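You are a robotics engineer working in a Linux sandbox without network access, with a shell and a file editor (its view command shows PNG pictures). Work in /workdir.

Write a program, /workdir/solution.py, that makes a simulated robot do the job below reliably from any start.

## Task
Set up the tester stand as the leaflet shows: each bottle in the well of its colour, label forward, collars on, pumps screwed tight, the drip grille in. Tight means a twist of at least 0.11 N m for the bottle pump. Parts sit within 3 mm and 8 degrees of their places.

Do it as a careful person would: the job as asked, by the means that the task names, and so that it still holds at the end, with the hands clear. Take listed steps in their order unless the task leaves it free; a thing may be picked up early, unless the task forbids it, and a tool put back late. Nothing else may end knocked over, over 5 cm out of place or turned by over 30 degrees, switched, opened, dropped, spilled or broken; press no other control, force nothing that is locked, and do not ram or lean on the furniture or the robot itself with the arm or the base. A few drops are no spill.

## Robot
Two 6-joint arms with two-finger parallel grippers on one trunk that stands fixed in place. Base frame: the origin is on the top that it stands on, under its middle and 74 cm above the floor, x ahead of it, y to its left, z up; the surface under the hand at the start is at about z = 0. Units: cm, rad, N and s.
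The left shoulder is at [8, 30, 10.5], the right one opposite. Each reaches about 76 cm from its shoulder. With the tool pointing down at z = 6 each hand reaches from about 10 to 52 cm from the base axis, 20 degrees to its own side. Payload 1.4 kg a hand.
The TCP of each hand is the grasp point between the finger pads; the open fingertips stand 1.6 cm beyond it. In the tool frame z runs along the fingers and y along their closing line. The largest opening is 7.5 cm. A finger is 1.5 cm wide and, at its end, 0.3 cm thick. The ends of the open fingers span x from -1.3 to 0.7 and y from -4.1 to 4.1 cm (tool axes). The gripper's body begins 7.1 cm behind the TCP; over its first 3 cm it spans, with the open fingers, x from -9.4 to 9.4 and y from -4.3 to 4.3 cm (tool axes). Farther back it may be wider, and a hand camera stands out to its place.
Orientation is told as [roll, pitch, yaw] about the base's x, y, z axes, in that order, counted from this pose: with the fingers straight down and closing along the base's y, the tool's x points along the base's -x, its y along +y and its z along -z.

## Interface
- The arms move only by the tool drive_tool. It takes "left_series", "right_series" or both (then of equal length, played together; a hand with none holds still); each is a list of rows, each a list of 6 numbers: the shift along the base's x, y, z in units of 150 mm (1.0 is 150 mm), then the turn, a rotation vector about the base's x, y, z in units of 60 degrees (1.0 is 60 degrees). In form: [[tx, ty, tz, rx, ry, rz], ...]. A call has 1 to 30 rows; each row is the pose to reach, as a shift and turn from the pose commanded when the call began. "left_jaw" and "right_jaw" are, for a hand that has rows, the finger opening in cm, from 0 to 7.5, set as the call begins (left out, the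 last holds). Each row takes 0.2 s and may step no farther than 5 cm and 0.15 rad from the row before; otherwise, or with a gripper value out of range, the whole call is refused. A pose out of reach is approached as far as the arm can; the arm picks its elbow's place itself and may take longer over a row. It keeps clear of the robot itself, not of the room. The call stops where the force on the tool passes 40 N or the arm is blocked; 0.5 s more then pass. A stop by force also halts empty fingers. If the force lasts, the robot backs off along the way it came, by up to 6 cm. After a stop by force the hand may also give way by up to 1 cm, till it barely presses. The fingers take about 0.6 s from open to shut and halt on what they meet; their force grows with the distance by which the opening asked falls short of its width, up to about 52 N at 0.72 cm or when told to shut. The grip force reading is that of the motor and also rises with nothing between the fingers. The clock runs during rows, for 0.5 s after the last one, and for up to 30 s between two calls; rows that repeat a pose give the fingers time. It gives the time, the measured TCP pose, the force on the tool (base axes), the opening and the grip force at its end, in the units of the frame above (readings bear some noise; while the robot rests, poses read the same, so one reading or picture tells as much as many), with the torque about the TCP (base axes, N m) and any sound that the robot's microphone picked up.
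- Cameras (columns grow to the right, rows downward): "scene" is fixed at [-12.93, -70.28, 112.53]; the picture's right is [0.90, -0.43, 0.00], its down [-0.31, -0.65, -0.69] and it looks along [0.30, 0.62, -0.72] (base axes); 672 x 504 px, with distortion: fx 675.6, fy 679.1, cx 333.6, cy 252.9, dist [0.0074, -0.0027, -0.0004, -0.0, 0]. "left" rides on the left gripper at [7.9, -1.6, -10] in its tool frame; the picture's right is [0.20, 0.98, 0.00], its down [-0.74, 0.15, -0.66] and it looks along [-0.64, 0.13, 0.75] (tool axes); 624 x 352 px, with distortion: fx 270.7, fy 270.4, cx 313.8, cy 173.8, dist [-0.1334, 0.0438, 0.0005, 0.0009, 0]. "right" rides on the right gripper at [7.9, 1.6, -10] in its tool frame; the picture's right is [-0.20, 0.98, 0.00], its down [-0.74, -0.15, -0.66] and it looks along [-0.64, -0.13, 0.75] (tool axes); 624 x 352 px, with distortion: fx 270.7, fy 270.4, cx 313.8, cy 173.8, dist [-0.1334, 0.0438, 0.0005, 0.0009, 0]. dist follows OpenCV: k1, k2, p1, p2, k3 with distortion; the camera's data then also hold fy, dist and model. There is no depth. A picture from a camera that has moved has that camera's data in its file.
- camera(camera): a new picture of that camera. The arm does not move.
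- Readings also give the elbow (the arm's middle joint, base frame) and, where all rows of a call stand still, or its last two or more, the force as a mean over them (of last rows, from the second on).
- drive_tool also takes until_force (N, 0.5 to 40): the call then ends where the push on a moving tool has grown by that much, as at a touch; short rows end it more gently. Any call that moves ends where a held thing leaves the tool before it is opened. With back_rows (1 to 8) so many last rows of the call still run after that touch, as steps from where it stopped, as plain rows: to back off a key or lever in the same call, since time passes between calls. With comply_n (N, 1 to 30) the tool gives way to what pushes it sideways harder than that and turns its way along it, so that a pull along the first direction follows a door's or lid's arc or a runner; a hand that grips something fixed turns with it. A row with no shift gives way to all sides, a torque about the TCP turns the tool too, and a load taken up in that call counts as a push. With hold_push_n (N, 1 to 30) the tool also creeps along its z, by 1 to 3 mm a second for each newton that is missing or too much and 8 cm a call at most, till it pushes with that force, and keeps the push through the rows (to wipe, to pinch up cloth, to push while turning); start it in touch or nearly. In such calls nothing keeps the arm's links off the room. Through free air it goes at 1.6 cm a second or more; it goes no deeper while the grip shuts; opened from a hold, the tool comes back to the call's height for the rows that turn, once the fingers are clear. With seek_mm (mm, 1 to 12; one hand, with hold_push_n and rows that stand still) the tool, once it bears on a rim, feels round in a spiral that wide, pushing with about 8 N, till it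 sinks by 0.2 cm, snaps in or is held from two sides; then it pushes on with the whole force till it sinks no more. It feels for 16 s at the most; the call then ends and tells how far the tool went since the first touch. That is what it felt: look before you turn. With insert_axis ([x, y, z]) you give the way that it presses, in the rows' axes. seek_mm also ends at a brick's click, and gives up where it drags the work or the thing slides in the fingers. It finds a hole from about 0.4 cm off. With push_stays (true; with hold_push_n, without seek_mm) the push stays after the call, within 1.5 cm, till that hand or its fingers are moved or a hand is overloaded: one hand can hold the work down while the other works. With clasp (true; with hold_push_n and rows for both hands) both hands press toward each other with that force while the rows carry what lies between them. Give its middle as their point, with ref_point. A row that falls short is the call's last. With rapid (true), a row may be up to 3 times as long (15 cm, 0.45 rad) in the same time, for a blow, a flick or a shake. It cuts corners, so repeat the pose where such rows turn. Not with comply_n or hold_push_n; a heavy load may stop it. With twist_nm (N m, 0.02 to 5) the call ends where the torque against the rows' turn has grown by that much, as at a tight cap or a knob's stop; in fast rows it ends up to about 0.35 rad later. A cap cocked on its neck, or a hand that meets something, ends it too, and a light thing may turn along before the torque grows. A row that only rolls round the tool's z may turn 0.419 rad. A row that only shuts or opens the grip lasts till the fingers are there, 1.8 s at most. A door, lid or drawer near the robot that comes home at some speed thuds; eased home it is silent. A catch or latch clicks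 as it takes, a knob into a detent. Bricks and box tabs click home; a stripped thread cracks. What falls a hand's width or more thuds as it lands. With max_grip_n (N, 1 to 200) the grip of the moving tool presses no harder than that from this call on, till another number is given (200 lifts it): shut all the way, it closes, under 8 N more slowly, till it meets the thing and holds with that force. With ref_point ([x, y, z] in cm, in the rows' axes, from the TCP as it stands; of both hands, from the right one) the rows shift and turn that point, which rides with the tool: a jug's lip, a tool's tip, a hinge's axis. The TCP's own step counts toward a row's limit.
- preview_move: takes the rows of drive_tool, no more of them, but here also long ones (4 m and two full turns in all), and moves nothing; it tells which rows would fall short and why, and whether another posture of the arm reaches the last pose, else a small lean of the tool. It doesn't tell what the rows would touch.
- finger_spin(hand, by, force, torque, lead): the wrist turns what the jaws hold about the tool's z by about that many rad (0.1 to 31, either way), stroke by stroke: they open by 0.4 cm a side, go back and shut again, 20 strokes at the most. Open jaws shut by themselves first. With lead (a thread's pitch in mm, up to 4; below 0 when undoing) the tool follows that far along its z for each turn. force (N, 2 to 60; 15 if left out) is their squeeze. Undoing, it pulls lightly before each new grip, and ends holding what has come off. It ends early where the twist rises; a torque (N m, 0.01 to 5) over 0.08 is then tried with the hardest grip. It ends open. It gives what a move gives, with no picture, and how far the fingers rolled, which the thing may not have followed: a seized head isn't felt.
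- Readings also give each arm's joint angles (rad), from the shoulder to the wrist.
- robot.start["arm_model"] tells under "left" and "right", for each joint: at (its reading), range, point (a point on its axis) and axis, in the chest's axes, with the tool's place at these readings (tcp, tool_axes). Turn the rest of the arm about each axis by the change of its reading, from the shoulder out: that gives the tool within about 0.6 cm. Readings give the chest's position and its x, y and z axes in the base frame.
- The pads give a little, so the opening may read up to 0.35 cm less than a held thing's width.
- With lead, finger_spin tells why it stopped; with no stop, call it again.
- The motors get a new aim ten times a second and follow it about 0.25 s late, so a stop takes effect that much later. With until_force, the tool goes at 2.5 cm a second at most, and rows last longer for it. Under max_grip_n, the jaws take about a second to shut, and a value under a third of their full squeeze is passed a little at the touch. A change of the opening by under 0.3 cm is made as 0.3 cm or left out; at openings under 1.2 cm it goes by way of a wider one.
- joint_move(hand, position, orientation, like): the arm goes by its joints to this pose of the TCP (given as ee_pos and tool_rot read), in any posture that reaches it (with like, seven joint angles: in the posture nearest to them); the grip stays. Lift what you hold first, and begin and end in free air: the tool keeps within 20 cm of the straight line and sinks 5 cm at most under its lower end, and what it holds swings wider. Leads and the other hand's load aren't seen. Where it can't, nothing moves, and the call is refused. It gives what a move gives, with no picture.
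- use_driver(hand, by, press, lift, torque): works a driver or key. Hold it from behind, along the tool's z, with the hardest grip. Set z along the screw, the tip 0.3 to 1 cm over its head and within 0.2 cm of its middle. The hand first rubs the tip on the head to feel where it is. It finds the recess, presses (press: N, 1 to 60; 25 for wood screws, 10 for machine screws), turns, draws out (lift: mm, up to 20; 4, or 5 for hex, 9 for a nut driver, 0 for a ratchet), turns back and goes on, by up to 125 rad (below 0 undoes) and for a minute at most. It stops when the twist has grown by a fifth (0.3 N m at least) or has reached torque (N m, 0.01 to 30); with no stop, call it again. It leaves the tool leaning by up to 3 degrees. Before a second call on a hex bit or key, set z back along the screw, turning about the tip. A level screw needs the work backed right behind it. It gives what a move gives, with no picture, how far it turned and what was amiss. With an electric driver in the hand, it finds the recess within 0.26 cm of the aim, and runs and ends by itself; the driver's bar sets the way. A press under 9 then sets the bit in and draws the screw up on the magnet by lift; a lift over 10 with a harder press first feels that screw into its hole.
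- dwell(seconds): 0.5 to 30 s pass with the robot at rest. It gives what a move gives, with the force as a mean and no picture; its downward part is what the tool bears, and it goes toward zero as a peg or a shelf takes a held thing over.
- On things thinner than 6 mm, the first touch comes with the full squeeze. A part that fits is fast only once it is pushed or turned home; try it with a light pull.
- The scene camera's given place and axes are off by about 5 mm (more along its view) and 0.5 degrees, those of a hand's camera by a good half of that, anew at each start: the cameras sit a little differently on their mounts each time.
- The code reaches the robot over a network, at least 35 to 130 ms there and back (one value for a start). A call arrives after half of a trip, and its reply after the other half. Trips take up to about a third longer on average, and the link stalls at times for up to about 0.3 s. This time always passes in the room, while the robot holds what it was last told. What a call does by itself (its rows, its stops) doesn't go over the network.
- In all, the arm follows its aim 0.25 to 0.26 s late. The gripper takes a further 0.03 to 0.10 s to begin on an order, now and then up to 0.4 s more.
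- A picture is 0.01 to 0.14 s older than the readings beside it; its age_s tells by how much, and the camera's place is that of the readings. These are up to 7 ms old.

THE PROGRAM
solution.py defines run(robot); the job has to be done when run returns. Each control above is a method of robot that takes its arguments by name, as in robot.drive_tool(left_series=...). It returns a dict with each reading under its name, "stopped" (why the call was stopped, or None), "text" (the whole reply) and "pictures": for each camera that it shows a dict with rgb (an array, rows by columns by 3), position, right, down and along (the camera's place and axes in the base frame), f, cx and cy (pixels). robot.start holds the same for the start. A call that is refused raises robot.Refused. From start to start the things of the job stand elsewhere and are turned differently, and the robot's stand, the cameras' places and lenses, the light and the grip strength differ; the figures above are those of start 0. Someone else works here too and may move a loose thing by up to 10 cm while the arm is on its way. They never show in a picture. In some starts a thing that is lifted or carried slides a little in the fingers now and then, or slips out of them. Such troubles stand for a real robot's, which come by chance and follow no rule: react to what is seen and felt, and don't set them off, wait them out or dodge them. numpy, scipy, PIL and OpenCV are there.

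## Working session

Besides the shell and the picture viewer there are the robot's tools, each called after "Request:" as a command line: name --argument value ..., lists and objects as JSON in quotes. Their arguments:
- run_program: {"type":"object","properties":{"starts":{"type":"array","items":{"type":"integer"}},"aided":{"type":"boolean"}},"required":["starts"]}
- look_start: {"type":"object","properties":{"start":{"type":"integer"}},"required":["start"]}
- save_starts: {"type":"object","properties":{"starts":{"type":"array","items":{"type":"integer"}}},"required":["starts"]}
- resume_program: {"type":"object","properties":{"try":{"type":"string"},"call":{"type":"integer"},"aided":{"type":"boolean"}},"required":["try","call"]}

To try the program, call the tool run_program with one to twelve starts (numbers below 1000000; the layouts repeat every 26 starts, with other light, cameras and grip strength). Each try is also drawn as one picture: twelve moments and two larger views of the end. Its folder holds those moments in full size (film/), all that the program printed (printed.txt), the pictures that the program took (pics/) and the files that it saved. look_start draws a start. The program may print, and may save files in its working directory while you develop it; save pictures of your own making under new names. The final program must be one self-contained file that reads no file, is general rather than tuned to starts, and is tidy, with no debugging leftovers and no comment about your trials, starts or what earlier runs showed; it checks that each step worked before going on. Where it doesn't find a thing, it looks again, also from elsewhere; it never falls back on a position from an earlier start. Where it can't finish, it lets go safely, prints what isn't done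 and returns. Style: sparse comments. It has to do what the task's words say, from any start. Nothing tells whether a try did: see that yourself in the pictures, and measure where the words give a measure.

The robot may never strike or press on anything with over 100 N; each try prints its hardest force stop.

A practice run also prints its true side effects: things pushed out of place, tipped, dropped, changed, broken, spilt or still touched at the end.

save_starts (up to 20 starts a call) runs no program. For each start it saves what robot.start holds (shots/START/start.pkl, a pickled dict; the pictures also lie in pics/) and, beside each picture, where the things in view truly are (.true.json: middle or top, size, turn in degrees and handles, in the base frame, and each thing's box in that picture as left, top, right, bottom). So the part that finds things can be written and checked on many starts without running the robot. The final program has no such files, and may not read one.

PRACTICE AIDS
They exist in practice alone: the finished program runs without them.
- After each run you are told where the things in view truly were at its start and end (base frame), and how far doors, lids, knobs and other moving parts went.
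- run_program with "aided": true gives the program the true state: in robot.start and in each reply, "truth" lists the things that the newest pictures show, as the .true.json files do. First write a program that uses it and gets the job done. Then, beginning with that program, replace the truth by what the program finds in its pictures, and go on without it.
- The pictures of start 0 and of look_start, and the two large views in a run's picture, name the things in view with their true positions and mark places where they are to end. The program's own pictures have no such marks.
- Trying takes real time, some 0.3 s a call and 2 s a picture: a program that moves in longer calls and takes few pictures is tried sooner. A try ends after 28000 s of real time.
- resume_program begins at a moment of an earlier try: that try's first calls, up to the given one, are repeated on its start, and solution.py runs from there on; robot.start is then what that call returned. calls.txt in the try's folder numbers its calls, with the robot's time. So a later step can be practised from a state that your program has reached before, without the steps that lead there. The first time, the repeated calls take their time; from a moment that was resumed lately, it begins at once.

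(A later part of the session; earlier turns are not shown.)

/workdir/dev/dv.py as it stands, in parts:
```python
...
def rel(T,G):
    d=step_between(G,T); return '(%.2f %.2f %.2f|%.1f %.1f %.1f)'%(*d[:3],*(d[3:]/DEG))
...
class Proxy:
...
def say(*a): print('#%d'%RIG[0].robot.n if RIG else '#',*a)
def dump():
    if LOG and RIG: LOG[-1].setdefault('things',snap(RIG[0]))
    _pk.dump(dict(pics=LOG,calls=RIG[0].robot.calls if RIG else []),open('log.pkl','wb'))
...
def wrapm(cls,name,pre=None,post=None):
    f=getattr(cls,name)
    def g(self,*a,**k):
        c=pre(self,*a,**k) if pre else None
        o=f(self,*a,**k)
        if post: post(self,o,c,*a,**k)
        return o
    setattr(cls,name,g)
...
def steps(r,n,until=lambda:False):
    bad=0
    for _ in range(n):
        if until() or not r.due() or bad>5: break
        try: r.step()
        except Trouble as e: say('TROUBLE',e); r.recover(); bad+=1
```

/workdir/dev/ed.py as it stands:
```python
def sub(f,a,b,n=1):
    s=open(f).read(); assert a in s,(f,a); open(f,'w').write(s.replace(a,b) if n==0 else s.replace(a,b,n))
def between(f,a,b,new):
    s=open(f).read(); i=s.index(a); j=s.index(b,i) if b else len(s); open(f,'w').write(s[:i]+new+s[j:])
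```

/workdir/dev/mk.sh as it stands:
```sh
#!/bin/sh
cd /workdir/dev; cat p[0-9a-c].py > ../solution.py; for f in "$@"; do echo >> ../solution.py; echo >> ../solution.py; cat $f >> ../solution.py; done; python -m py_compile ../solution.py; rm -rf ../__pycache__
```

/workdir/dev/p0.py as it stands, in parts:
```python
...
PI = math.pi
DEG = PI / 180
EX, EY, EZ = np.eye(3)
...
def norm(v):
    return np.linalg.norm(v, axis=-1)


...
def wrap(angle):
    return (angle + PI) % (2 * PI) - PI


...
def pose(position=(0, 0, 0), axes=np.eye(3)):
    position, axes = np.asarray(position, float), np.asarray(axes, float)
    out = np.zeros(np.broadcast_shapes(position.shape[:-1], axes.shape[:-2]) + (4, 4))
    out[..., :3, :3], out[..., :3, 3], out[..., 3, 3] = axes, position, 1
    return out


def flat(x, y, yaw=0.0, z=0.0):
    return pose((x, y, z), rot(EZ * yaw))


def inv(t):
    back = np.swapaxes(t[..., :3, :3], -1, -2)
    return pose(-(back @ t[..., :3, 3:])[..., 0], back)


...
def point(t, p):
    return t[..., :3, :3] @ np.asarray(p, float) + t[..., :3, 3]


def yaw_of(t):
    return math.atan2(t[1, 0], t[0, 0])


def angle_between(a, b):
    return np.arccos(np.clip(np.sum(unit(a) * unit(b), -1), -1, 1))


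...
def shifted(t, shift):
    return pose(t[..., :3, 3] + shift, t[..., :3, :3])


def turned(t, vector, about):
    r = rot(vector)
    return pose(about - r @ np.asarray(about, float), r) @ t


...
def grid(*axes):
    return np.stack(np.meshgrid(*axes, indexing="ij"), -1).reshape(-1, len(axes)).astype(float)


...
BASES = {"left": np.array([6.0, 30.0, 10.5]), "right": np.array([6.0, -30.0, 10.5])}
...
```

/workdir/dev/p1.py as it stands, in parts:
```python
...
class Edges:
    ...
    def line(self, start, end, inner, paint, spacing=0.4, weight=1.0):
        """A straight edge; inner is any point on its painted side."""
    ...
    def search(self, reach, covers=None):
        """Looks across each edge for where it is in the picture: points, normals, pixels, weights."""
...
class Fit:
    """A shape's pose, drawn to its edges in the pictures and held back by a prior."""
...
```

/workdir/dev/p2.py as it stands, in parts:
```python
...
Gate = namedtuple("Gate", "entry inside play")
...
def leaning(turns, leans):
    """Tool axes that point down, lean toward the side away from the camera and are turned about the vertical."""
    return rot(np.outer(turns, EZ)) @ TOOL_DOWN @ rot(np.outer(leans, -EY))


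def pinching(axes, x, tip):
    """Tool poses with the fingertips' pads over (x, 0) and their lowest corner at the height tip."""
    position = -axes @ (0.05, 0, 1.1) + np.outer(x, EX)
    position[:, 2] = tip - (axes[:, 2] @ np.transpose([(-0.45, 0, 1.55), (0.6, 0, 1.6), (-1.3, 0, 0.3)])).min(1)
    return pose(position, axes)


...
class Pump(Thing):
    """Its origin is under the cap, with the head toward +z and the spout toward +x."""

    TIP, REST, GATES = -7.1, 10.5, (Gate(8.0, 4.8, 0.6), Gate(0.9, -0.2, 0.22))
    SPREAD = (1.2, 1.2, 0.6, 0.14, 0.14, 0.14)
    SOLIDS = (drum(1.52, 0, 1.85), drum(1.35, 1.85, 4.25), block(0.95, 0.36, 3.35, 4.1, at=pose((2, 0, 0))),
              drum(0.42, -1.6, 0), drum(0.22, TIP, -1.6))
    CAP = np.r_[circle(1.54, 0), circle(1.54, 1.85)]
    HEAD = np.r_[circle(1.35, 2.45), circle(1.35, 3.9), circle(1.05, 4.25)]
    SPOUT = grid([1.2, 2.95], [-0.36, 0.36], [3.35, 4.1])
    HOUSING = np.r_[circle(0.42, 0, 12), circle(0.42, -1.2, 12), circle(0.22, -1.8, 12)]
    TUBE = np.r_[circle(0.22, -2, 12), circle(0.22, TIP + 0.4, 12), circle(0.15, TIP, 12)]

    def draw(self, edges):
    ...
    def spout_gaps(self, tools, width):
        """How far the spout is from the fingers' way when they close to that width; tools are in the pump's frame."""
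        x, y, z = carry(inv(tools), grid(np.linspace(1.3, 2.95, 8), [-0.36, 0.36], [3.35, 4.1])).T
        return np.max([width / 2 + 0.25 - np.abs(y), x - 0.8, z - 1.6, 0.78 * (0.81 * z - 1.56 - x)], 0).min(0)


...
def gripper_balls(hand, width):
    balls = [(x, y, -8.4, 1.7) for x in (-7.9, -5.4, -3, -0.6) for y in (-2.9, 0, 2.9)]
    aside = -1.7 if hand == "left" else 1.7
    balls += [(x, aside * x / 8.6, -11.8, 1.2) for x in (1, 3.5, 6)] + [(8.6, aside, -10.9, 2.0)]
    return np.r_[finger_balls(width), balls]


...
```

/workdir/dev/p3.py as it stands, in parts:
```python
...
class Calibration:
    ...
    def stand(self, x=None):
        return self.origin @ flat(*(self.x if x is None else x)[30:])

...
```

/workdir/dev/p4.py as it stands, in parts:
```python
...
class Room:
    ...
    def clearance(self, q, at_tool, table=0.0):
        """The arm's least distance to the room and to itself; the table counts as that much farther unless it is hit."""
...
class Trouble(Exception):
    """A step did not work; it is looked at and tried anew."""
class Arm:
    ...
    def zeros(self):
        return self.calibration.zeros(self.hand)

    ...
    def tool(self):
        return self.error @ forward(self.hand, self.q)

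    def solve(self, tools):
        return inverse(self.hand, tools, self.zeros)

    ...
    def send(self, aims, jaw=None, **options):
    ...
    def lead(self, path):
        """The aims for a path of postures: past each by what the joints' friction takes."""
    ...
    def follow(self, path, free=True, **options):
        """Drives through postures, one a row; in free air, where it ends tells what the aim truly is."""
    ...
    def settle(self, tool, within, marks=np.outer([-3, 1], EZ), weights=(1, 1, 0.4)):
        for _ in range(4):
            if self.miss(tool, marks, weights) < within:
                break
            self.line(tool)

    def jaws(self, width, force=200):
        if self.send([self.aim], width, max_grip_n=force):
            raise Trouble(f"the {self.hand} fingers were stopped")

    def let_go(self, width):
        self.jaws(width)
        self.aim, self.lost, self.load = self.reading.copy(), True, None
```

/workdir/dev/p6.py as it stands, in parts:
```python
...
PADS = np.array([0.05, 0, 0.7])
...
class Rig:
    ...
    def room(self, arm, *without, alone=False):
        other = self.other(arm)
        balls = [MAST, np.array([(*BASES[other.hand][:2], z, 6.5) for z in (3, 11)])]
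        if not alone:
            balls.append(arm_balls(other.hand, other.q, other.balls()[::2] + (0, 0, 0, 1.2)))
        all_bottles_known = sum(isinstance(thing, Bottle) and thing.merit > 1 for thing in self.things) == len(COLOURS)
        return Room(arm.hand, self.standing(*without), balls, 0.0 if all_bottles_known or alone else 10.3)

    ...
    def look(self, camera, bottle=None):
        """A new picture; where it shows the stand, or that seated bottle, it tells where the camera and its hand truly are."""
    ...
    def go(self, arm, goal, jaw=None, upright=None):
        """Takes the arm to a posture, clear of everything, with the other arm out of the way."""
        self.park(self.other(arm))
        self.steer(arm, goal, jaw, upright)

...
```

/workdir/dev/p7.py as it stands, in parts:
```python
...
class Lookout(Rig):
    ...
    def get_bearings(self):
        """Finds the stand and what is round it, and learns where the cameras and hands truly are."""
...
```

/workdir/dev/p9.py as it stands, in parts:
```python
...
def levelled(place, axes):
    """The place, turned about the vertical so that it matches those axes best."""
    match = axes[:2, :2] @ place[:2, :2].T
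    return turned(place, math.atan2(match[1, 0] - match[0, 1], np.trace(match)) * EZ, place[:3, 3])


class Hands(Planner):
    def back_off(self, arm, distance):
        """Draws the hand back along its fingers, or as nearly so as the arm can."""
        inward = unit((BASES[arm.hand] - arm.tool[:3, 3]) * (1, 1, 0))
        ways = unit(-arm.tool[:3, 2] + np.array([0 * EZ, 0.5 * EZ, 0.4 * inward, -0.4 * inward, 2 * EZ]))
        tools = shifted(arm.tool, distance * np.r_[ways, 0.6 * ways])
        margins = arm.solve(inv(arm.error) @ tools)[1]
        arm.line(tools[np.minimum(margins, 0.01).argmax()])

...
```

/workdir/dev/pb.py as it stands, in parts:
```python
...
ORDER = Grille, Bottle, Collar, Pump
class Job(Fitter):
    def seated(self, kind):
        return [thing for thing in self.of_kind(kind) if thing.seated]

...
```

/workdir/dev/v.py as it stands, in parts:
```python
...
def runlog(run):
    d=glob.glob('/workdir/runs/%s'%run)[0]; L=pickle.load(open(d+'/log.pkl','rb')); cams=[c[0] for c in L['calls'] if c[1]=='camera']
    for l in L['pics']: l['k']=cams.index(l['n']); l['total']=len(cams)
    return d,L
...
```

```bash
cd /workdir/dev; for s in 4 1; do sed -n '/PICK pump/,$p' ../runs/014_start$s/printed.txt | sed 's/stopped in row//; s/the commanded pose is now the measured one//; s/the torque grew by the amount asked/TQ/' | head -32 | cut -c1-150; echo; done; ls ../runs/014_start4; python v.py 014_start4 .85 122 129 137 152 156 163 191 201 ; cat ../runs/014_start4/*.txt | grep -i -e 'crack' -e click -e sound -e heard | head
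```

```text
#81 PICK pump right cost 3.7 lean 73 open 5.4 FINAL [ 18. -49.   2.] t 161
#90   held w 2.99 q 0.72 (-0.07 0.04 -0.02|-0.4 0.3 -0.4)
#90 PUT pump right cost 0.3 lean 73 open 5.4 FINAL t 178
#94   hover (-0.08 0.14 -0.16|0.1 0.2 0.0)  err (0.00 -0.00 -0.00|-0.0 0.0 0.0)
#97   sink 4.8 True (0.03 -0.02 4.94|-0.1 0.1 0.3) [-0.2, 0.4, 0.9]
#106   hover (-0.04 0.11 0.08|-0.3 0.1 0.0)  err (0.12 -0.01 -0.04|-0.0 0.0 0.0)
#108   sink -0.2 True (0.03 -0.13 0.10|-0.5 0.0 -0.2) [-0.4, 0.0, 1.6]
#111   CONFIRM pump True q 0.78 [-0.2  -0.02  0.1 ] dz 0.15
#115 pump q 0.83 (0.01 -0.03 10.61|0.3 3.2 170.0) TRUE [36.6, -13.9, 9.9] yaw 167.0 tilt 0 [4.2, 15.7]
#121 stroke 0 L 189 lean 5 w 2.7 10.9 (-0.07 -0.05 -0.00|-0.2 -0.5 0.4) [ 0.01 -0.04  0.03]
#123   tw 0.15 turned 172 [ 0.03 -0.09 -0.12] None [2.8, 0.0, 1.9] [-0.04, -0.07, 0.05] []
#125 pump q 0.74 (-0.10 -0.03 10.66|-0.1 0.6 -19.3) TRUE [36.2, -15.3, 9.8] yaw -20.0 tilt 0 [4.0, 15.5]
#131 stroke 1 L 189 lean 5 w 2.7 10.7 (0.09 -0.05 -0.07|0.4 0.5 -0.1) [ 0.03  0.05 -0.02]
#133   tw 0.15 turned 172 [-0.09  0.24 -0.19] None [3.0, 0.9, 0.9] [-0.1, -0.04, 0.02] []
#135 pump q 0.71 (-0.12 -0.02 10.60|0.5 -0.5 152.1) TRUE [36.9, -14.0, 9.6] yaw 151.0 tilt 0 [3.9, 15.3]
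#140 stroke 2 L 170 lean 5 w 2.7 10.6 (0.11 -0.00 -0.03|-0.3 0.2 0.3) [-0.01 -0.03 -0.01]
#141   tw 0.15 turned -169 [ 0.05  0.2  -0.13] None [2.4, 0.9, 1.7] [-0.02, -0.12, 0.02] []
#143 pump q 0.60 (-0.09 -0.07 10.33|-0.2 0.1 -17.9) TRUE [36.3, -15.4, 9.5] yaw -18.0 tilt 0 [3.7, 15.2]
#148 stroke 3 L 189 lean 5 w 2.74 11.3 (0.01 0.33 -0.14|-0.4 0.2 0.5) [0.04 0.01 0.03]
#150   tw 0.15 turned 175 [ 0.44  0.15 -0.27]  15 (right hand): TQ;  [-1.2, 0.2, -0.6] [0.03, -0.04, -0.02] []
#152 pump q 0.63 (-0.04 -0.01 10.24|-0.4 0.3 163.6) TRUE [36.6, -14.0, 9.3] yaw 163.0 tilt 0 [3.6, 15.0]
#158 stroke 4 L 189 lean 5 w 4.32 12.5 (0.09 0.07 -0.11|0.2 0.1 -0.3) [0.04 0.   0.  ]
#161   tw 0.15 turned -103 [-0.15  0.36 -0.13]  7 (right hand): TQ;  [-0.5, 0.1, 0.5] [-0.08, 0.04, 0.04] []
#163 pump q 0.70 (0.07 0.10 9.88|0.3 1.0 163.8) TRUE [36.8, -14.0, 9.3] yaw 161.0 tilt 0 [3.6, 15.0]
#167 stroke 5 L 189 lean 5 w 2.66 51.0 (0.01 0.01 0.19|-0.4 0.1 0.1) [-0.03 -0.04 -0.02]
#168   tw 0.2 turned -6 [ 0.08 -0.14  0.02]  6 (right hand): TQ;  [0.6, 0.8, 1.2] [0.04, 0.03, -0.03] []
#170 pump q 0.70 (0.08 0.02 10.16|-1.7 0.4 159.0) TRUE [36.8, -14.0, 9.3] yaw 159.0 tilt 0 [3.6, 15.0]
#174 stroke 6 L 189 lean 5 w 2.66 51.5 (0.00 0.04 0.15|-0.3 0.2 0.5) [ 0.03 -0.02  0.  ]
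#175   tw 0.3 turned -2 [0.02 0.09 0.02]  4 (right hand): TQ;  [0.1, -0.2, 0.5] [0.06, 0.06, 0.03] []
#177 pump q 0.73 (0.08 0.02 10.12|-2.9 0.6 157.7) TRUE [36.8, -14.1, 9.3] yaw 158.0 tilt 0 [3.6, 15.0]
#181 stroke 7 L 189 lean 5 w 2.66 51.0 (0.11 0.03 0.10|-0.3 0.2 0.2) [-0.03  0.01 -0.03]
#182   tw 0.45 turned -4 [0.06 0.01 0.02]  5 (right hand): TQ;  [-0.3, -0.4, 0.1] [0.06, 0.04, 0.04] []

#91 PICK pump left cost 4.0 lean 82 open 5.4 FINAL [19. 15.  1.] t 188
#99   held w 2.99 q 0.72 (0.02 -0.05 0.16|-0.3 0.8 -0.3)
#99 PUT pump left cost 0.5 lean 81 open 5.4 FINAL t 199
#103   hover (0.04 -0.14 0.07|-0.0 0.2 -0.0)  err (-0.00 0.00 0.00|-0.0 0.0 -0.0)
#106   sink 4.8 True (0.02 0.02 4.68|0.3 0.3 -0.2) [0.6, -1.4, 1.8]
#112   hover (-0.11 -0.07 0.02|0.1 0.2 0.0)  err (-0.01 -0.13 0.02|-0.0 -0.0 -0.0)
#114   sink -0.2 True (-0.07 -0.08 0.06|-0.1 0.0 -0.3) [-2.8, 0.8, 3.6]
#117   CONFIRM pump True q 0.88 [-0.36  0.01 -0.01] dz 0.08
#121 pump q 0.89 (-0.01 -0.06 10.57|-0.6 2.5 153.1) TRUE [36.9, 36.0, 9.9] yaw 152.0 tilt 0 [4.2, 15.7]
#126 stroke 0 L 180 lean 5 w 2.7 12.5 (0.06 0.11 -0.06|-0.0 0.2 -0.1) [ 0.01 -0.02  0.04]
#127   tw 0.15 turned -180 [ 0.12 -0.04 -0.17] None [2.5, 0.2, 1.5] [0.08, -0.02, 0.04] []
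#129 pump q 0.69 (-0.18 -0.10 10.77|-0.1 -0.8 -28.7) TRUE [36.2, 34.7, 9.8] yaw -28.0 tilt 0 [4.1, 15.5]
#136 stroke 1 L 185 lean 5 w 2.7 11.7 (-0.13 0.14 -0.00|-0.6 -0.2 -0.3) [-0.01  0.   -0.03]
#137   tw 0.15 turned 176 [ 0.32 -0.18 -0.14] None [2.1, 1.1, 0.2] [0.04, -0.03, 0.06] []
#139 pump q 0.81 (-0.17 -0.07 10.63|0.3 -0.5 150.4) TRUE [36.9, 35.9, 9.6] yaw 149.0 tilt 0 [3.9, 15.4]
#144 stroke 2 L 175 lean 5 w 2.67 14.5 (-0.14 0.00 -0.17|-0.2 -0.2 0.2) [0.02 0.03 0.01]
#145   tw 0.15 turned -173 [ 0.01 -0.2  -0.14] None [2.2, -0.8, 0.7] [0.03, -0.02, 0.05] []
#147 pump q 0.64 (-0.09 -0.07 10.33|-0.3 -0.4 -26.2) TRUE [36.2, 34.7, 9.5] yaw -26.0 tilt 0 [3.8, 15.2]
#152 stroke 3 L 189 lean 5 w 2.7 11.1 (-0.30 -0.04 -0.09|0.3 -0.4 -0.0) [-0.03  0.04  0.01]
#154   tw 0.15 turned 172 [ 0.01 -0.4  -0.13] None [2.2, 0.8, 0.6] [-0.03, -0.1, 0.07] []
#156 pump q 0.71 (-0.07 -0.03 10.20|-0.3 -0.7 147.6) TRUE [36.9, 35.9, 9.3] yaw 146.0 tilt 0 [3.6, 15.0]
#160 stroke 4 L 189 lean 5 w 2.73 14.4 (0.05 0.02 0.04|0.0 -0.0 -0.3) [ 0.02  0.05 -0.06]
#161   tw 0.15 turned -6 [ 0.13 -0.1   0.05]  3 (left hand): TQ;  [0.8, 0.5, 3.0] [0.02, 0.02, -0.1] []
#163 pump q 0.66 (0.07 -0.07 10.14|-2.2 0.3 146.2) TRUE [36.9, 35.9, 9.3] yaw 146.0 tilt 0 [3.6, 15.0]
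#167 stroke 5 L 189 lean 5 w 2.73 9.1 (-0.02 0.06 0.09|-0.5 0.3 0.2) [ 0.02  0.03 -0.05]
#168   tw 0.15 turned -8 [ 0.16 -0.05  0.02]  6 (left hand): TQ;  [0.5, -0.2, 0.2] [0.0, -0.06, 0.04] []
#170 pump q 0.64 (0.09 0.01 10.10|-3.6 0.3 144.4) TRUE [36.9, 35.9, 9.3] yaw 144.0 tilt 0 [3.6, 15.0]
#173 stroke 6 L 189 lean 5 w 2.67 46.7 (-0.10 -0.05 0.17|0.0 0.0 -0.5) [-0.02  0.   -0.02]
#174   tw 0.2 turned -7 [ 0.04 -0.13 -0.01]  6 (left hand): TQ;  [-0.3, 0.0, -0.2] [0.0, -0.03, -0.01] []
#176 pump q 0.62 (0.10 0.01 10.11|-3.8 -0.3 141.9) TRUE [36.9, 35.9, 9.3] yaw 142.0 tilt 0 [3.6, 15.0]
#179 stroke 7 L 185 lean 5 w 2.67 46.7 (0.06 -0.09 0.10|-0.0 0.1 -0.4) [ 0.05 -0.02  0.  ]
#180   tw 0.3 turned -3 [ 0.04 -0.08 -0.01]  5 (left hand): TQ;  [0.8, 0.2, 0.4] [0.05, -0.08, -0.03] []

calls.txt
film
film.png
log.pkl
pics
printed.txt
solution.py
```

View /tmp/a.png

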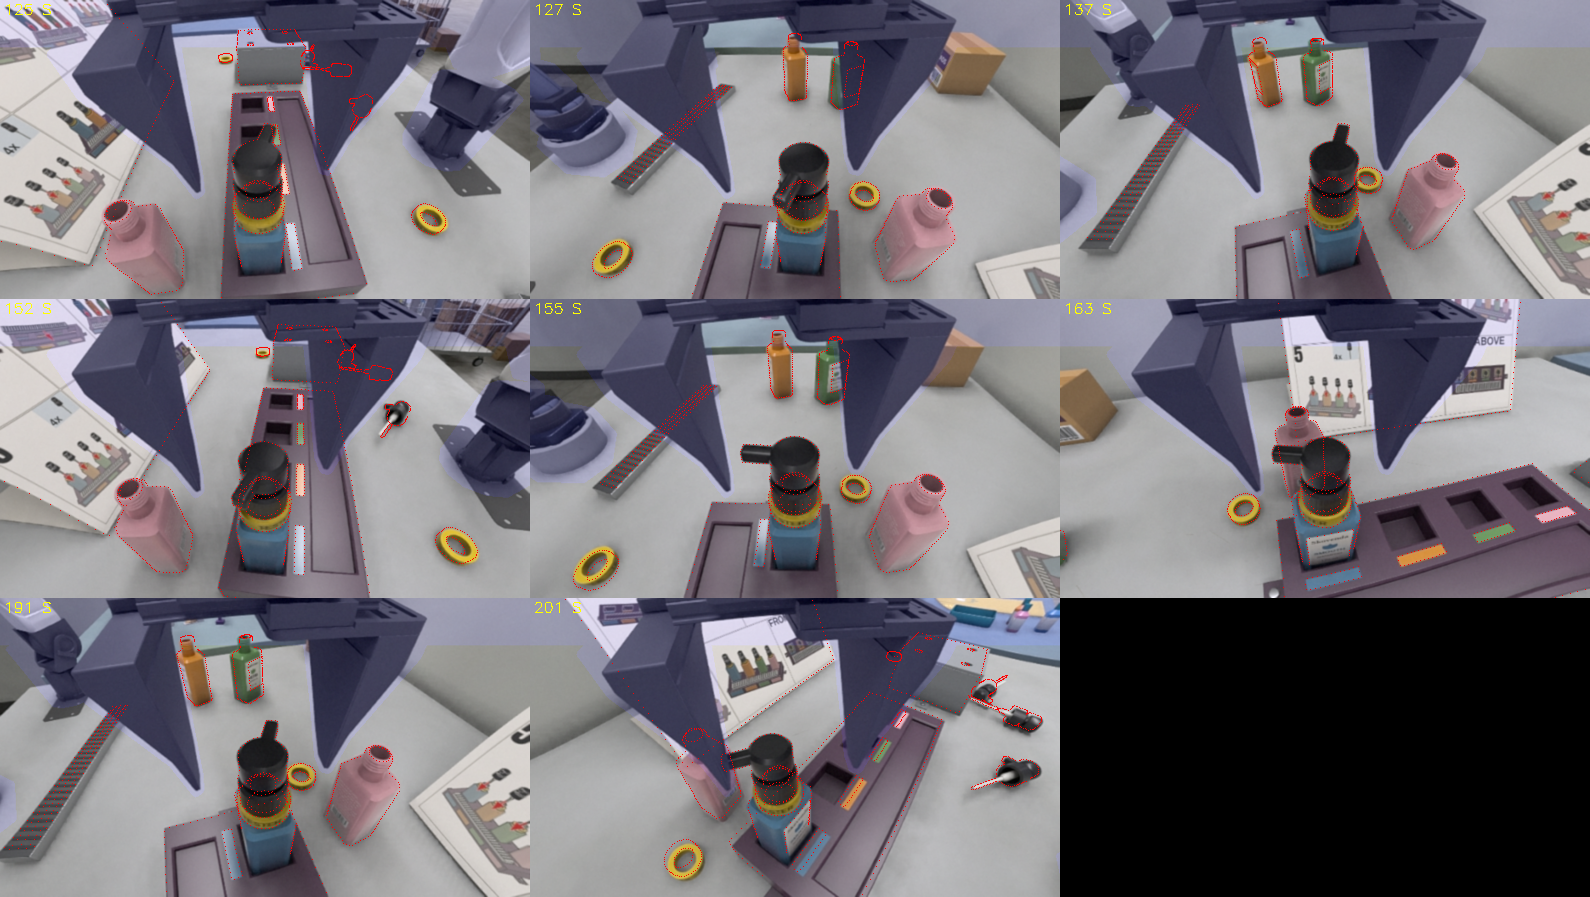

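```bash
cd /workdir/dev; python - <<'E'
from v import *
d,L=runlog('014_start1')
import collections
c=collections.Counter()
for n,k,kw,o,_ in L['calls']:
    for l in o.get('text','').split('\n'):
        if not l.startswith(('left','right','time','chest')): c[l[:70]]+=1
print(c.most_common(12)); print(L['calls'][-3][3].keys())
E
cat > pa.py <<'E'


# ---------------------------------------------------------------- screwing the pumps down

YAW_STEP, LEANS, WIDE = 5 * DEG, np.arange(0, 46, 5) * DEG, 7.3
# the grip in N, the rad a row, and the twist in N m that ends the stroke
Stroke = namedtuple("Stroke", "squeeze pace twist")
RUNNING, TIGHTENING, UNDOING = Stroke(15, 0.11, 0.15), Stroke(45, 0.03, 0.25), Stroke(30, 0.11, 0.6)


def over_head(pump, yaws, leans, lift=0.0):
    """Tool poses that have the pump's head between the pads, from above."""
    yaws, leans = np.broadcast_arrays(np.atleast_1d(yaws), leans)
    return shifted(pinching(leaning(yaws, leans), 0 * yaws, 2.35 + lift), point(pump.pose, 3 * EZ) - 3 * EZ)


def outward(arm, thing):
    return math.atan2(*(thing.centre - BASES[arm.hand])[1::-1])


def heading(arm, thing):
    """The tool's yaw, counted on from the way that the arm points."""
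    return outward(arm, thing) + wrap(math.atan2(-arm.tool[0, 1], arm.tool[1, 1]) - outward(arm, thing))


class Fitter(Hands):
    def see_pump(self, arm, pump, bottle):
        """Looks at a pump on its bottle: where its spout points, and how it sits."""
        picture, covers = self.look(arm.hand, bottle), self.covers(pump)
        start = levelled(bottle.pose @ pose((Pump.REST - 0.3) * EZ), pump.pose)
        fits = [Fit(pump.draw, start @ flat(0, 0, yaw), [picture], (0.3, 0.3, 0.4, 0.02, 0.02, 0.3), (10, 6, 3, 2), covers=covers)
                for yaw in np.arange(12) * PI / 6]
        fit = max(fits, key=lambda fit: fit.support * (1.05 if fit is fits[0] else 1))
        if fit.quality < 0.35:
            raise Trouble("the pump is not seen on its bottle")
        pump.pose = fit.pose

    def room_round(self, arm, pump, bottle, q):
        return self.room(arm, pump, bottle, alone=True).clearance(q, gripper_balls(arm.hand, WIDE))

    def stroke_for(self, arm, pump, bottle, turn):
        """The most of that turn that the arm can give the pump in one go, its fingers clear of the spout: turn, first yaw, lean."""
        middle = outward(arm, pump)
        leans, yaws = grid(LEANS, middle - np.sign(turn) * np.arange(-28, 29) * YAW_STEP).T
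        tools = over_head(pump, yaws, leans)
        q, margin = arm.solve(np.array([tools, shifted(tools, 0.6 * EZ)]))
        free = margin.min(0) > 0.04
        free[free] = self.room_round(arm, pump, bottle, q[0, free]) > 0.25
        free = free.reshape(len(LEANS), -1)
        runs = np.zeros(free.shape)
        for k in range(1, runs.shape[1]):
            runs[:, k] = (runs[:, k - 1] + YAW_STEP) * free[:, k] * free[:, k - 1]
        gaps = pump.spout_gaps(inv(pump.pose) @ tools, 2.7)
        lengths = np.minimum(runs.ravel(), min(abs(turn), 3.3)) * (gaps > 0.25)
        k = np.argmax((lengths > 0) + lengths - 0.5 * leans + 0.3 * np.minimum(gaps, 0.6)
                      - 0.02 * np.abs(yaws - middle + 0.5 * np.sign(turn) * lengths))
        return np.sign(turn) * lengths[k], yaws[k], leans[k]

    def straddle(self, arm, pump, bottle, yaw, lean):
        """Brings the open fingers round the pump's head, at that yaw and lean."""
        if norm(point(arm.tool, PADS) - point(pump.pose, 3 * EZ)) < 1.5:
            now = np.array([heading(arm, pump), angle_between(arm.tool[:3, 2], -EZ)])
            shares = np.linspace(0, 1, 3 + int(norm((yaw, lean) - now) / 0.13))[1:]
            tools = over_head(pump, *(now + np.outer(shares, (yaw, lean) - now)).T, 0.3 * (shares < 1))
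            path, margin = arm.solve(inv(arm.error) @ tools)
            if margin.min() > 0 and self.room_round(arm, pump, bottle, path).min() > 0:
                return arm.follow(path)
            self.back_off(arm, 3)
        q, margin = arm.solve(over_head(pump, yaw, lean + np.arange(5) * 0.12, 2.6))
        self.go(arm, q[np.minimum(margin, self.room_round(arm, pump, bottle, q) / 4).clip(max=0.06).argmax()], WIDE)
        self.see_pump(arm, pump, bottle)
        arm.line(over_head(pump, yaw, lean)[0], 4)

    def turn_pump(self, arm, pump, bottle, turn, stroke):
        """Gives the pump one stroke of at most that turn; tells whether the twist ended it."""
        turn, yaw, lean = self.stroke_for(arm, pump, bottle, turn)
        if not turn:
            raise Trouble(f"the {arm.hand} hand can't turn the pump")
        self.straddle(arm, pump, bottle, yaw, lean)
        self.see_pump(arm, pump, bottle)
        if pump.spout_gaps(inv(pump.pose) @ over_head(pump, yaw, lean), 2.7)[0] < 0.05:
            return False
        arm.settle(over_head(pump, yaw, lean)[0], 0.15)
        arm.jaws(0, stroke.squeeze)
        before, axis, stopped = yaw_of(pump.pose), point(pump.pose, 3 * EZ), "the fingers miss the pump's head"
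        if abs(arm.width - 2.7) < 0.3:
            tools = [shifted(turned(arm.tool, angle * EZ, axis), max(angle / (1 if turn < 0 else 20), -0.3) * EZ)
                     for angle in np.linspace(0, turn, 2 + int(abs(turn) / stroke.pace))[1:]]
            stopped = arm.send(arm.lead(arm.solve(inv(arm.error) @ np.array(tools))[0])[0], twist_nm=stroke.twist)
        rolled = heading(arm, pump) - yaw
        arm.let_go(WIDE)
        pump.pose = pump.pose @ flat(0, 0, rolled)
        self.see_pump(arm, pump, bottle)
        pump.wound = max(pump.wound - 0.6 * rolled - wrap(yaw_of(pump.pose) - before - 0.6 * rolled), 0)
        if stopped and "torque" not in stopped:
            raise Trouble(stopped)
        return bool(stopped)

    def screw(self, pump, bottle):
        """Turns the pump back till its spout will end up forward, runs it down its thread and tightens it."""
        arm = max(self.arms.values(), key=lambda arm: np.dot(self.stroke_for(arm, pump, bottle, -PI), (-1, 0, -1))
                  - 0.4 * arm.parked + self.random.uniform(0, pump.failures))
        for _ in range(4):
            behind = (yaw_of(self.stand.pose) - PI / 2 + Pump.THREAD - yaw_of(pump.pose) + 4 * DEG) % (2 * PI) - 4 * DEG
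            if pump.wound > 0.3 or behind < 4 * DEG or (_ and behind > 345 * DEG):
                break
            self.turn_pump(arm, pump, bottle, behind, UNDOING)
        stroke = RUNNING
        for _ in range(16):
            if pump.wound > Pump.THREAD + 2 * PI:
                break
            stopped = self.turn_pump(arm, pump, bottle, -PI if stroke is RUNNING else -0.5, stroke)
            if stopped and stroke is TIGHTENING:
                pump.tight = pump.wound > 0.7 * Pump.THREAD
                break
            stroke = TIGHTENING if stopped else RUNNING
        self.back_off(arm, 3)
        if not pump.tight:
            raise Trouble("the pump doesn't run down its thread")
E
python - <<'E'
from ed import *
sub('p2.py','''    TIP, REST, GATES = -7.1, 10.5, (Gate(8.0, 4.8, 0.6), Gate(0.9, -0.2, 0.22))
''','''    TIP, REST, GATES = -7.1, 10.5, (Gate(8.0, 4.8, 0.6), Gate(0.9, -0.2, 0.22))
    THREAD, wound, tight = 728 * DEG, 0.0, False
''')
E
cat >> dv.py <<'E'
def tp(r,p):
    T=[t for t in (r.robot.truth or []) if 'pump' in t['name']]
    if not T: return ''
    t=min(T,key=lambda t:norm(np.array(t['centre'])-p.centre)); return 'TRUE %s yaw %s tilt %s'%(t['centre'],t['yaw'],t['tilt'])
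wrapm(Fitter,'turn_pump',None,lambda s,o,c,a,p,b,t,k:say('  turn',a.hand[0],'%.0f'%(t/DEG),k.twist,o,'wound %.0f'%(p.wound/DEG),rel(p.pose,b.pose),tp(s,p)))
E
cat > e6.py <<'E'
def run(robot):
    r=Fitter2(Proxy(robot))
    try:
        r.get_bearings(); r.search(*ORDER); say('survey',r.robot.t)
        steps(r,12)
        p=r.seated(Pump)[0]; B=r.seated(Bottle)[0]; say('t',r.robot.t,rel(p.pose,B.pose),tp(r,p))
        r.screw(p,B); say('t',r.robot.t)
    except Exception: print(_tb.format_exc()[-900:])
    dump()
class Fitter2(Job):
    def due(self): return next((k for k in (Bottle,Collar,Pump) if not self.seated(k)),None)
    def seats(self,t):
        S=Job.seats(self,t)
        if isinstance(t,(Collar,Pump)): S=S[norm((S-self.seated(Bottle)[0].pose)[:,:2,3])<2]
        return S
E
./mk.sh dv.py e6.py
```

```text
[('taken', 71), ('stopped in row 6 (left hand): the torque grew by the amount asked; the', 2), ('stopped in row 5 (left hand): the torque grew by the amount asked; the', 2), ('stopped in row 3 (left hand): the torque grew by the amount asked; the', 1), ('stopped in row 8 (left hand): the torque grew by the amount asked; the', 1), ('stopped in row 21 (left hand): the torque grew by the amount asked; th', 1)]
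dict_keys(['stopped', 'text', 'time', 'left_ee_pos', 'left_tool_rot', 'left_contact_force', 'left_ft_torque', 'left_gripper_width', 'left_grip_force', 'left_joint angles', 'left_elbow', 'right_ee_pos', 'right_tool_rot', 'right_contact_force', 'right_ft_torque', 'right_gripper_width', 'right_grip_force', 'right_joint angles', 'right_elbow', "left joints allow a turn about the tool's z of", 'chest position', 'chest axes', 'stopped in row 21 (left hand)'])
```

Request:
run_program --starts '[2,6,8]' --aided true

```text
start 2: the program ran to its end; ended at 300 s after 156 calls; force stops 0; side effects: none; picture: runs/015_start2/film.png
truly, at the start (base frame, cm): blue tester bottle middle [54.1, 6.3, 5.7], turned -66.0 degrees; tester collar middle [46.3, -28.8, 0.5], turned -115.0 degrees; orange tester bottle middle [25.7, -2.9, 5.7], turned -154.0 degrees; tester collar middle [39.9, -4.0, 0.5], turned 51.0 degrees; green tester bottle middle [19.7, 19.9, 5.7], turned -43.0 degrees; tester collar middle [46.1, -37.3, 0.5], turned 111.0 degrees; pink tester bottle middle [46.5, 12.7, 5.7], turned 84.0 degrees; tester collar middle [18.5, -26.6, 0.5], turned 46.0 degrees; drip grille middle [20.9, 8.0, 0.7], turned -5.0 degrees; bottle pump middle [14.9, -45.2, 1.5], turned -5.0 degrees; bottle pump middle [45.0, -56.4, 1.5], turned 108.0 degrees; bottle pump middle [36.4, -68.5, 1.5], turned 87.0 degrees; bottle pump middle [28.2, -45.1, 1.5], turned -112.0 degrees; leaflet middle [66.0, -32.1, 13.3], turned -90.0 degrees; sealed cotton pads carton middle [68.0, 27.0, 4.5], turned -89.0 degrees; sealed tint gloves carton middle [68.0, 55.0, 4.5], turned -82.0 degrees
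truly, at the end (base frame, cm): blue tester bottle middle [54.1, 6.3, 5.7], turned -66.0 degrees; tester collar middle [36.6, -31.1, 10.3], turned -99.0 degrees; orange tester bottle middle [25.7, -2.9, 5.7], turned -154.0 degrees; tester collar middle [39.9, -4.0, 0.5], turned 51.0 degrees; green tester bottle middle [36.5, -31.1, 6.5], turned -90.0 degrees; tester collar middle [46.1, -37.3, 0.5], turned 111.0 degrees; pink tester bottle middle [46.5, 12.7, 5.7], turned 84.0 degrees; tester collar middle [18.5, -26.6, 0.5], turned 46.0 degrees; drip grille middle [20.9, 8.0, 0.7], turned -5.0 degrees; bottle pump middle [36.3, -30.4, 9.9], turned -157.0 degrees; bottle pump middle [45.0, -56.4, 1.5], turned 108.0 degrees; bottle pump middle [36.4, -68.5, 1.5], turned 87.0 degrees; bottle pump middle [28.2, -45.1, 1.5], turned -112.0 degrees; leaflet middle [66.0, -32.1, 13.3], turned -90.0 degrees; small mirror middle [45.5, 67.8, 4.7], turned -110.0 degrees; grooved post middle [47.0, 78.0, 5.2], turned -98.0 degrees

#72 PUT green bottle right cost 0.2 lean 36 open 6.9 FINAL t 183
#76   hover (-0.08 -0.08 0.16|-0.1 -0.3 0.4) S err (0.01 0.15 -0.02|-0.3 0.0 -0.1)
#78   sink 0.2 True (0.04 0.22 0.60|0.5 -0.3 0.2) [0.2, 0.5, 0.2]
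#79   sink -0.3 True (-0.10 0.23 0.09|0.6 0.2 -0.1) [0.3, -0.5, 0.1]
#82   CONFIRM green bottle True q 0.77 [ 0.27 -0.07 -0.1 ] dz 0.11
#82 PICK collar right cost 4.8 lean 20 open 5.9 FINAL [ 47. -28.  -0.] t 196
#90   held w 3.43 q 0.83 (0.01 0.01 -0.02|-0.0 0.4 0.2)
#90 PUT collar right cost 0.5 lean 20 open 5.8 FINAL t 205
#97   hover (-0.08 -0.08 0.06|-0.1 -0.1 -0.0) S err (0.02 0.11 -0.07|-0.1 -0.0 -0.0)
#98   sink 1.6 True (0.04 0.10 1.57|0.2 0.1 -0.1) [-0.3, -0.1, 0.6]
#99   sink 0.2 True (-0.15 -0.15 0.16|-0.2 0.2 -0.0) [3.2, 0.3, 0.5]
#102   CONFIRM collar True q 0.90 [-0.16 -0.02  0.1 ] dz 0.16
#102 PICK pump right cost 3.9 lean 73 open 5.4 FINAL [ 15. -47.   1.] t 217
#110   held w 2.97 q 0.72 (0.04 0.03 0.06|0.8 -0.6 1.0)
#110 PUT pump right cost 0.3 lean 74 open 5.4 FINAL t 231
#112   load True q 0.78 (0.02 0.04 0.01|35.5 9.3 3.5)
#112 TROUBLE the pump has slid in the fingers
#112 PUT pump right cost 4.6 lean 70 open 5.4 spot [ 26. -26.] t 236
#118   sink -0.8 False (0.08 0.47 -0.01|-0.2 0.4 0.8) [0.4, 2.9, 14.5]
#121 PICK pump right cost 6.3 lean 82 open 5.4 FINAL [  9. -53.   2.] t 251
#129   load True q 0.66 (-0.09 0.09 0.08|-2.9 1.1 -3.2)
#129   held w 3.00 q 0.66 (0.09 0.01 0.18|-3.5 2.9 1.1)
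#129 PUT pump right cost 0.4 lean 79 open 5.4 FINAL t 262
#133   hover (-0.05 0.04 0.04|-0.1 0.4 -0.0)  err (0.00 -0.00 -0.00|-0.0 0.0 -0.0)
#136   sink 4.8 True (0.04 -0.01 4.68|0.3 -0.5 0.2) [-0.2, -0.9, 0.6]
#142   hover (-0.03 -0.03 0.03|-0.1 0.4 -0.0)  err (-0.06 0.03 -0.16|-0.0 -0.0 0.0)
#144   sink -0.2 True (-0.05 -0.13 0.14|-0.5 0.4 0.4) [-2.6, 0.1, 3.7]
#147   CONFIRM pump True q 0.92 [-0.08 -0.06  0.11] dz 0.25
#147 t 282.8 (0.00 0.00 10.50|-0.0 -0.0 -166.6) TRUE [36.2, -30.4, 9.9] yaw -160.0 tilt 0
Traceback (most recent call last):
  File "solution.py", line 2396, in run
    r.screw(p,B); say('t',r.robot.t)
    ~~~~~~~^^^^^
  File "solution.py", line 2203, in screw
    self.turn_pump(arm, pump, bottle, behind, UNDOING)
    ~~~~~~~~~~~~~~^^^^^^^^^^^^^^^^^^^^^^^^^^^^^^^^^^^^
  File "solution.py", line 2365, in g
    o=f(self,*a,**k)
  File "solution.py", line 2192, in turn_pump
    raise Trouble(stopped)
<run_path>.Trouble: stopped in row 14 (right hand): the held thing left the tool; the commanded pose is now the measured one

start 6: the program ran to its end; ended at 37 s after 15 calls; force stops 0; side effects: none; picture: runs/015_start6/film.png
truly, at the start (base frame, cm): blue tester bottle middle [64.7, 15.7, 5.7], turned -126.0 degrees; tester collar middle [24.4, 40.0, 0.5], turned 91.0 degrees; orange tester bottle middle [62.8, 43.2, 5.7], turned 72.0 degrees; tester collar middle [15.3, 24.4, 0.5], turned -2.0 degrees; green tester bottle middle [66.9, 36.3, 5.7], turned 6.0 degrees; tester collar middle [38.2, -1.2, 0.5], turned 159.0 degrees; pink tester bottle middle [30.9, 33.6, 5.7], turned -124.0 degrees; drip grille middle [53.3, 50.3, 0.7], turned -155.0 degrees; bottle pump middle [41.6, 3.8, 1.5], turned 105.0 degrees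; bottle pump middle [53.9, 7.5, 1.6], turned -29.0 degrees; bottle pump middle [28.6, 14.6, 1.5], turned -81.0 degrees; bottle pump middle [13.4, 12.1, 1.5], turned 103.0 degrees; leaflet middle [56.3, -12.8, 13.3], turned -126.0 degrees
truly, at the end (base frame, cm): blue tester bottle middle [64.7, 15.7, 5.7], turned -126.0 degrees; tester collar middle [24.4, 40.0, 0.5], turned 91.0 degrees; orange tester bottle middle [62.8, 43.2, 5.7], turned 72.0 degrees; tester collar middle [15.3, 24.4, 0.5], turned -2.0 degrees; green tester bottle middle [66.9, 36.3, 5.7], turned 6.0 degrees; tester collar middle [38.2, -1.2, 0.5], turned 159.0 degrees; pink tester bottle middle [30.9, 33.6, 5.7], turned -124.0 degrees; tester collar middle [8.7, 11.9, 0.5], turned -22.0 degrees; drip grille middle [53.3, 50.3, 0.7], turned -155.0 degrees; bottle pump middle [41.6, 3.8, 1.5], turned 105.0 degrees; bottle pump middle [53.9, 7.5, 1.6], turned -29.0 degrees; bottle pump middle [28.6, 14.6, 1.5], turned -81.0 degrees; bottle pump middle [13.4, 12.1, 1.5], turned 103.0 degrees; gift tray middle [-30.8, -54.1, 1.8], turned -135.0 degrees
Traceback (most recent call last):
  File "solution.py", line 2393, in run
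    r.get_bearings(); r.search(*ORDER); say('survey',r.robot.t)
    ~~~~~~~~~~~~~~^^
  File "solution.py", line 1808, in get_bearings
    self.find_stand()
    ~~~~~~~~~~~~~~~^^
  File "solution.py", line 1803, in find_stand
    raise Trouble("the stand is not in sight")
<run_path>.Trouble: the stand is not in sight

start 8: the program ran to its end; ended at 387 s after 228 calls; force stops 0; side effects: none; picture: runs/015_start8/film.png
truly, at the start (base frame, cm): blue tester bottle middle [57.7, 30.9, 5.7], turned -41.0 degrees; tester collar middle [25.1, 0.7, 0.5], turned 82.0 degrees; orange tester bottle middle [20.0, 26.4, 5.7], turned -81.0 degrees; tester collar middle [22.0, -28.8, 0.5], turned -166.0 degrees; green tester bottle middle [46.9, 6.0, 5.7], turned -121.0 degrees; tester collar middle [12.2, 6.2, 0.5], turned -158.0 degrees; pink tester bottle middle [18.2, 19.1, 5.7], turned -147.0 degrees; tester collar middle [12.1, -4.5, 0.5], turned 46.0 degrees; drip grille middle [35.3, 32.2, 0.7], turned -76.0 degrees; bottle pump middle [15.3, -14.6, 1.5], turned 111.0 degrees; bottle pump middle [27.4, -23.4, 1.5], turned -14.0 degrees; bottle pump middle [43.3, -39.3, 1.5], turned -122.0 degrees; bottle pump middle [31.6, -27.9, 1.5], turned 100.0 degrees; sealed cotton pads carton middle [68.0, 47.0, 4.5], turned -89.0 degrees; leaflet middle [63.0, -3.1, 13.3], turned -84.0 degrees
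truly, at the end (base frame, cm): blue tester bottle middle [36.4, 5.3, 6.5], turned -90.0 degrees; tester collar middle [25.1, 0.7, 0.5], turned 82.0 degrees; orange tester bottle middle [20.0, 26.4, 5.7], turned -81.0 degrees; tester collar middle [22.0, -28.8, 0.5], turned -166.0 degrees; green tester bottle middle [46.9, 6.0, 5.7], turned -121.0 degrees; tester collar middle [36.4, 5.2, 10.3], turned 179.0 degrees; tester collar middle [12.1, -4.5, 0.5], turned 46.0 degrees; drip grille middle [35.3, 32.2, 0.7], turned -76.0 degrees; bottle pump middle [29.2, 55.0, 1.6], turned -87.0 degrees; bottle pump middle [27.4, -23.4, 1.5], turned -14.0 degrees; bottle pump middle [43.3, -39.3, 1.5], turned -122.0 degrees; bottle pump middle [31.6, -27.9, 1.5], turned 100.0 degrees; leaflet middle [63.0, -3.1, 13.3], turned -84.0 degrees
   sink 4.8 True (-0.13 0.06 4.71|0.1 0.3 -0.0) [-0.1, 0.8, 0.7]
#128   load True q 0.49 (0.05 0.06 -0.21|5.7 -4.3 -7.3)
#132   hover (0.01 0.09 -0.08|0.6 -0.4 0.0) S err (0.02 -0.04 -0.15|0.2 -0.1 0.0)
#133   sink -0.2 False (0.08 -0.04 0.70|-2.7 0.4 -0.1) [-0.7, 3.2, 1.9]
#137   hover (0.01 0.07 0.11|-0.5 0.4 -0.0) S err (0.15 -0.05 -0.11|0.1 0.1 0.2)
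#139   sink -0.2 False (0.24 0.02 0.64|-1.6 -0.7 0.0) [-0.7, 1.9, 4.3]
#144   hover (-0.01 0.04 -0.21|0.4 0.1 -0.0) S err (0.05 -0.07 -0.14|0.2 -0.0 0.1)
#145   sink -0.2 False (0.10 0.17 0.83|-2.5 1.3 0.2) [-0.9, 2.3, 4.3]
#157   hover (0.00 -0.01 0.01|-0.2 -0.2 0.0) S err (0.14 0.04 -0.01|-0.1 0.1 0.2)
#159   sink -0.2 False (0.06 -0.05 0.66|-1.6 -1.0 0.1) [0.7, 0.0, 4.7]
#173   hover (-0.00 0.01 0.06|-0.2 0.2 -0.0) S err (0.10 -0.07 -0.14|0.2 -0.1 0.2)
#175   sink -0.2 False (0.03 -0.01 0.79|-1.8 -0.3 -0.2) [-1.3, 0.7, 2.9]
#180   hover (0.02 -0.02 0.04|-0.2 0.2 0.0) S err (0.07 -0.11 -0.12|0.2 0.0 0.3)
#182   sink -0.2 False (0.25 -0.08 0.86|-2.3 -0.8 0.1) [-0.7, 1.5, 5.1]
#187   hover (-0.02 0.11 -0.04|0.1 0.2 -0.0) S err (0.02 -0.04 -0.07|0.2 -0.1 0.1)
#188   sink -0.2 False (0.06 -0.00 0.81|-1.4 0.8 0.3) [-0.4, 4.2, 5.1]
#198   hover (-0.07 -0.09 0.02|0.0 0.2 0.0) S err (0.07 0.01 0.06|-0.1 -0.1 0.4)
#200   sink -0.2 False (0.07 -0.11 0.61|-2.7 -0.5 0.4) [-1.6, -2.1, 4.2]
#201 TROUBLE the pump doesn't go in
#201 PUT pump left cost 1.4 lean -74 open 5.4 FINAL t 320
#203   load True q 0.52 (0.14 0.52 0.07|11.6 -1.7 -17.6)
#203 TROUBLE the pump has slid in the fingers
#203 PUT pump left cost 5.6 lean -85 open 5.4 spot [-63.  -7.] t 322
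#208   sink -0.8 False (-0.11 0.56 -0.16|0.8 0.0 -0.3) [0.6, -0.4, 11.2]
#211   doubt pump [26. 56.  2.]
#211   doubt pump [26. 56.  2.]
#213 PICK pump right cost 6.8 lean -78 open 5.4 FINAL [ 27. -25.   2.] t 342
#218   doubt pump [ 27. -25.   2.]
#218 TROUBLE the pump is not seen where it was
#220 PICK pump left cost 12.1 lean -78 open 5.4 FINAL [25. 56.  2.] t 359
#223   doubt pump [25. 56.  2.]
#223 TROUBLE the pump is not seen where it was
#225 PICK pump right cost 12.7 lean 78 open 5.4 spot [ 50. -15.] [ 27. -24.   1.] t 376
#228   doubt pump [ 34. -27.   1.]
#228   doubt pump [ 27. -24.   1.]
#228 TROUBLE the pump is not seen where it was
Traceback (most recent call last):
  File "solution.py", line 2395, in run
    p=r.seated(Pump)[0]; B=r.seated(Bottle)[0]; say('t',r.robot.t,rel(p.pose,B.pose),tp(r,p))
      ~~~~~~~~~~~~~~^^^
IndexError: list index out of range
```

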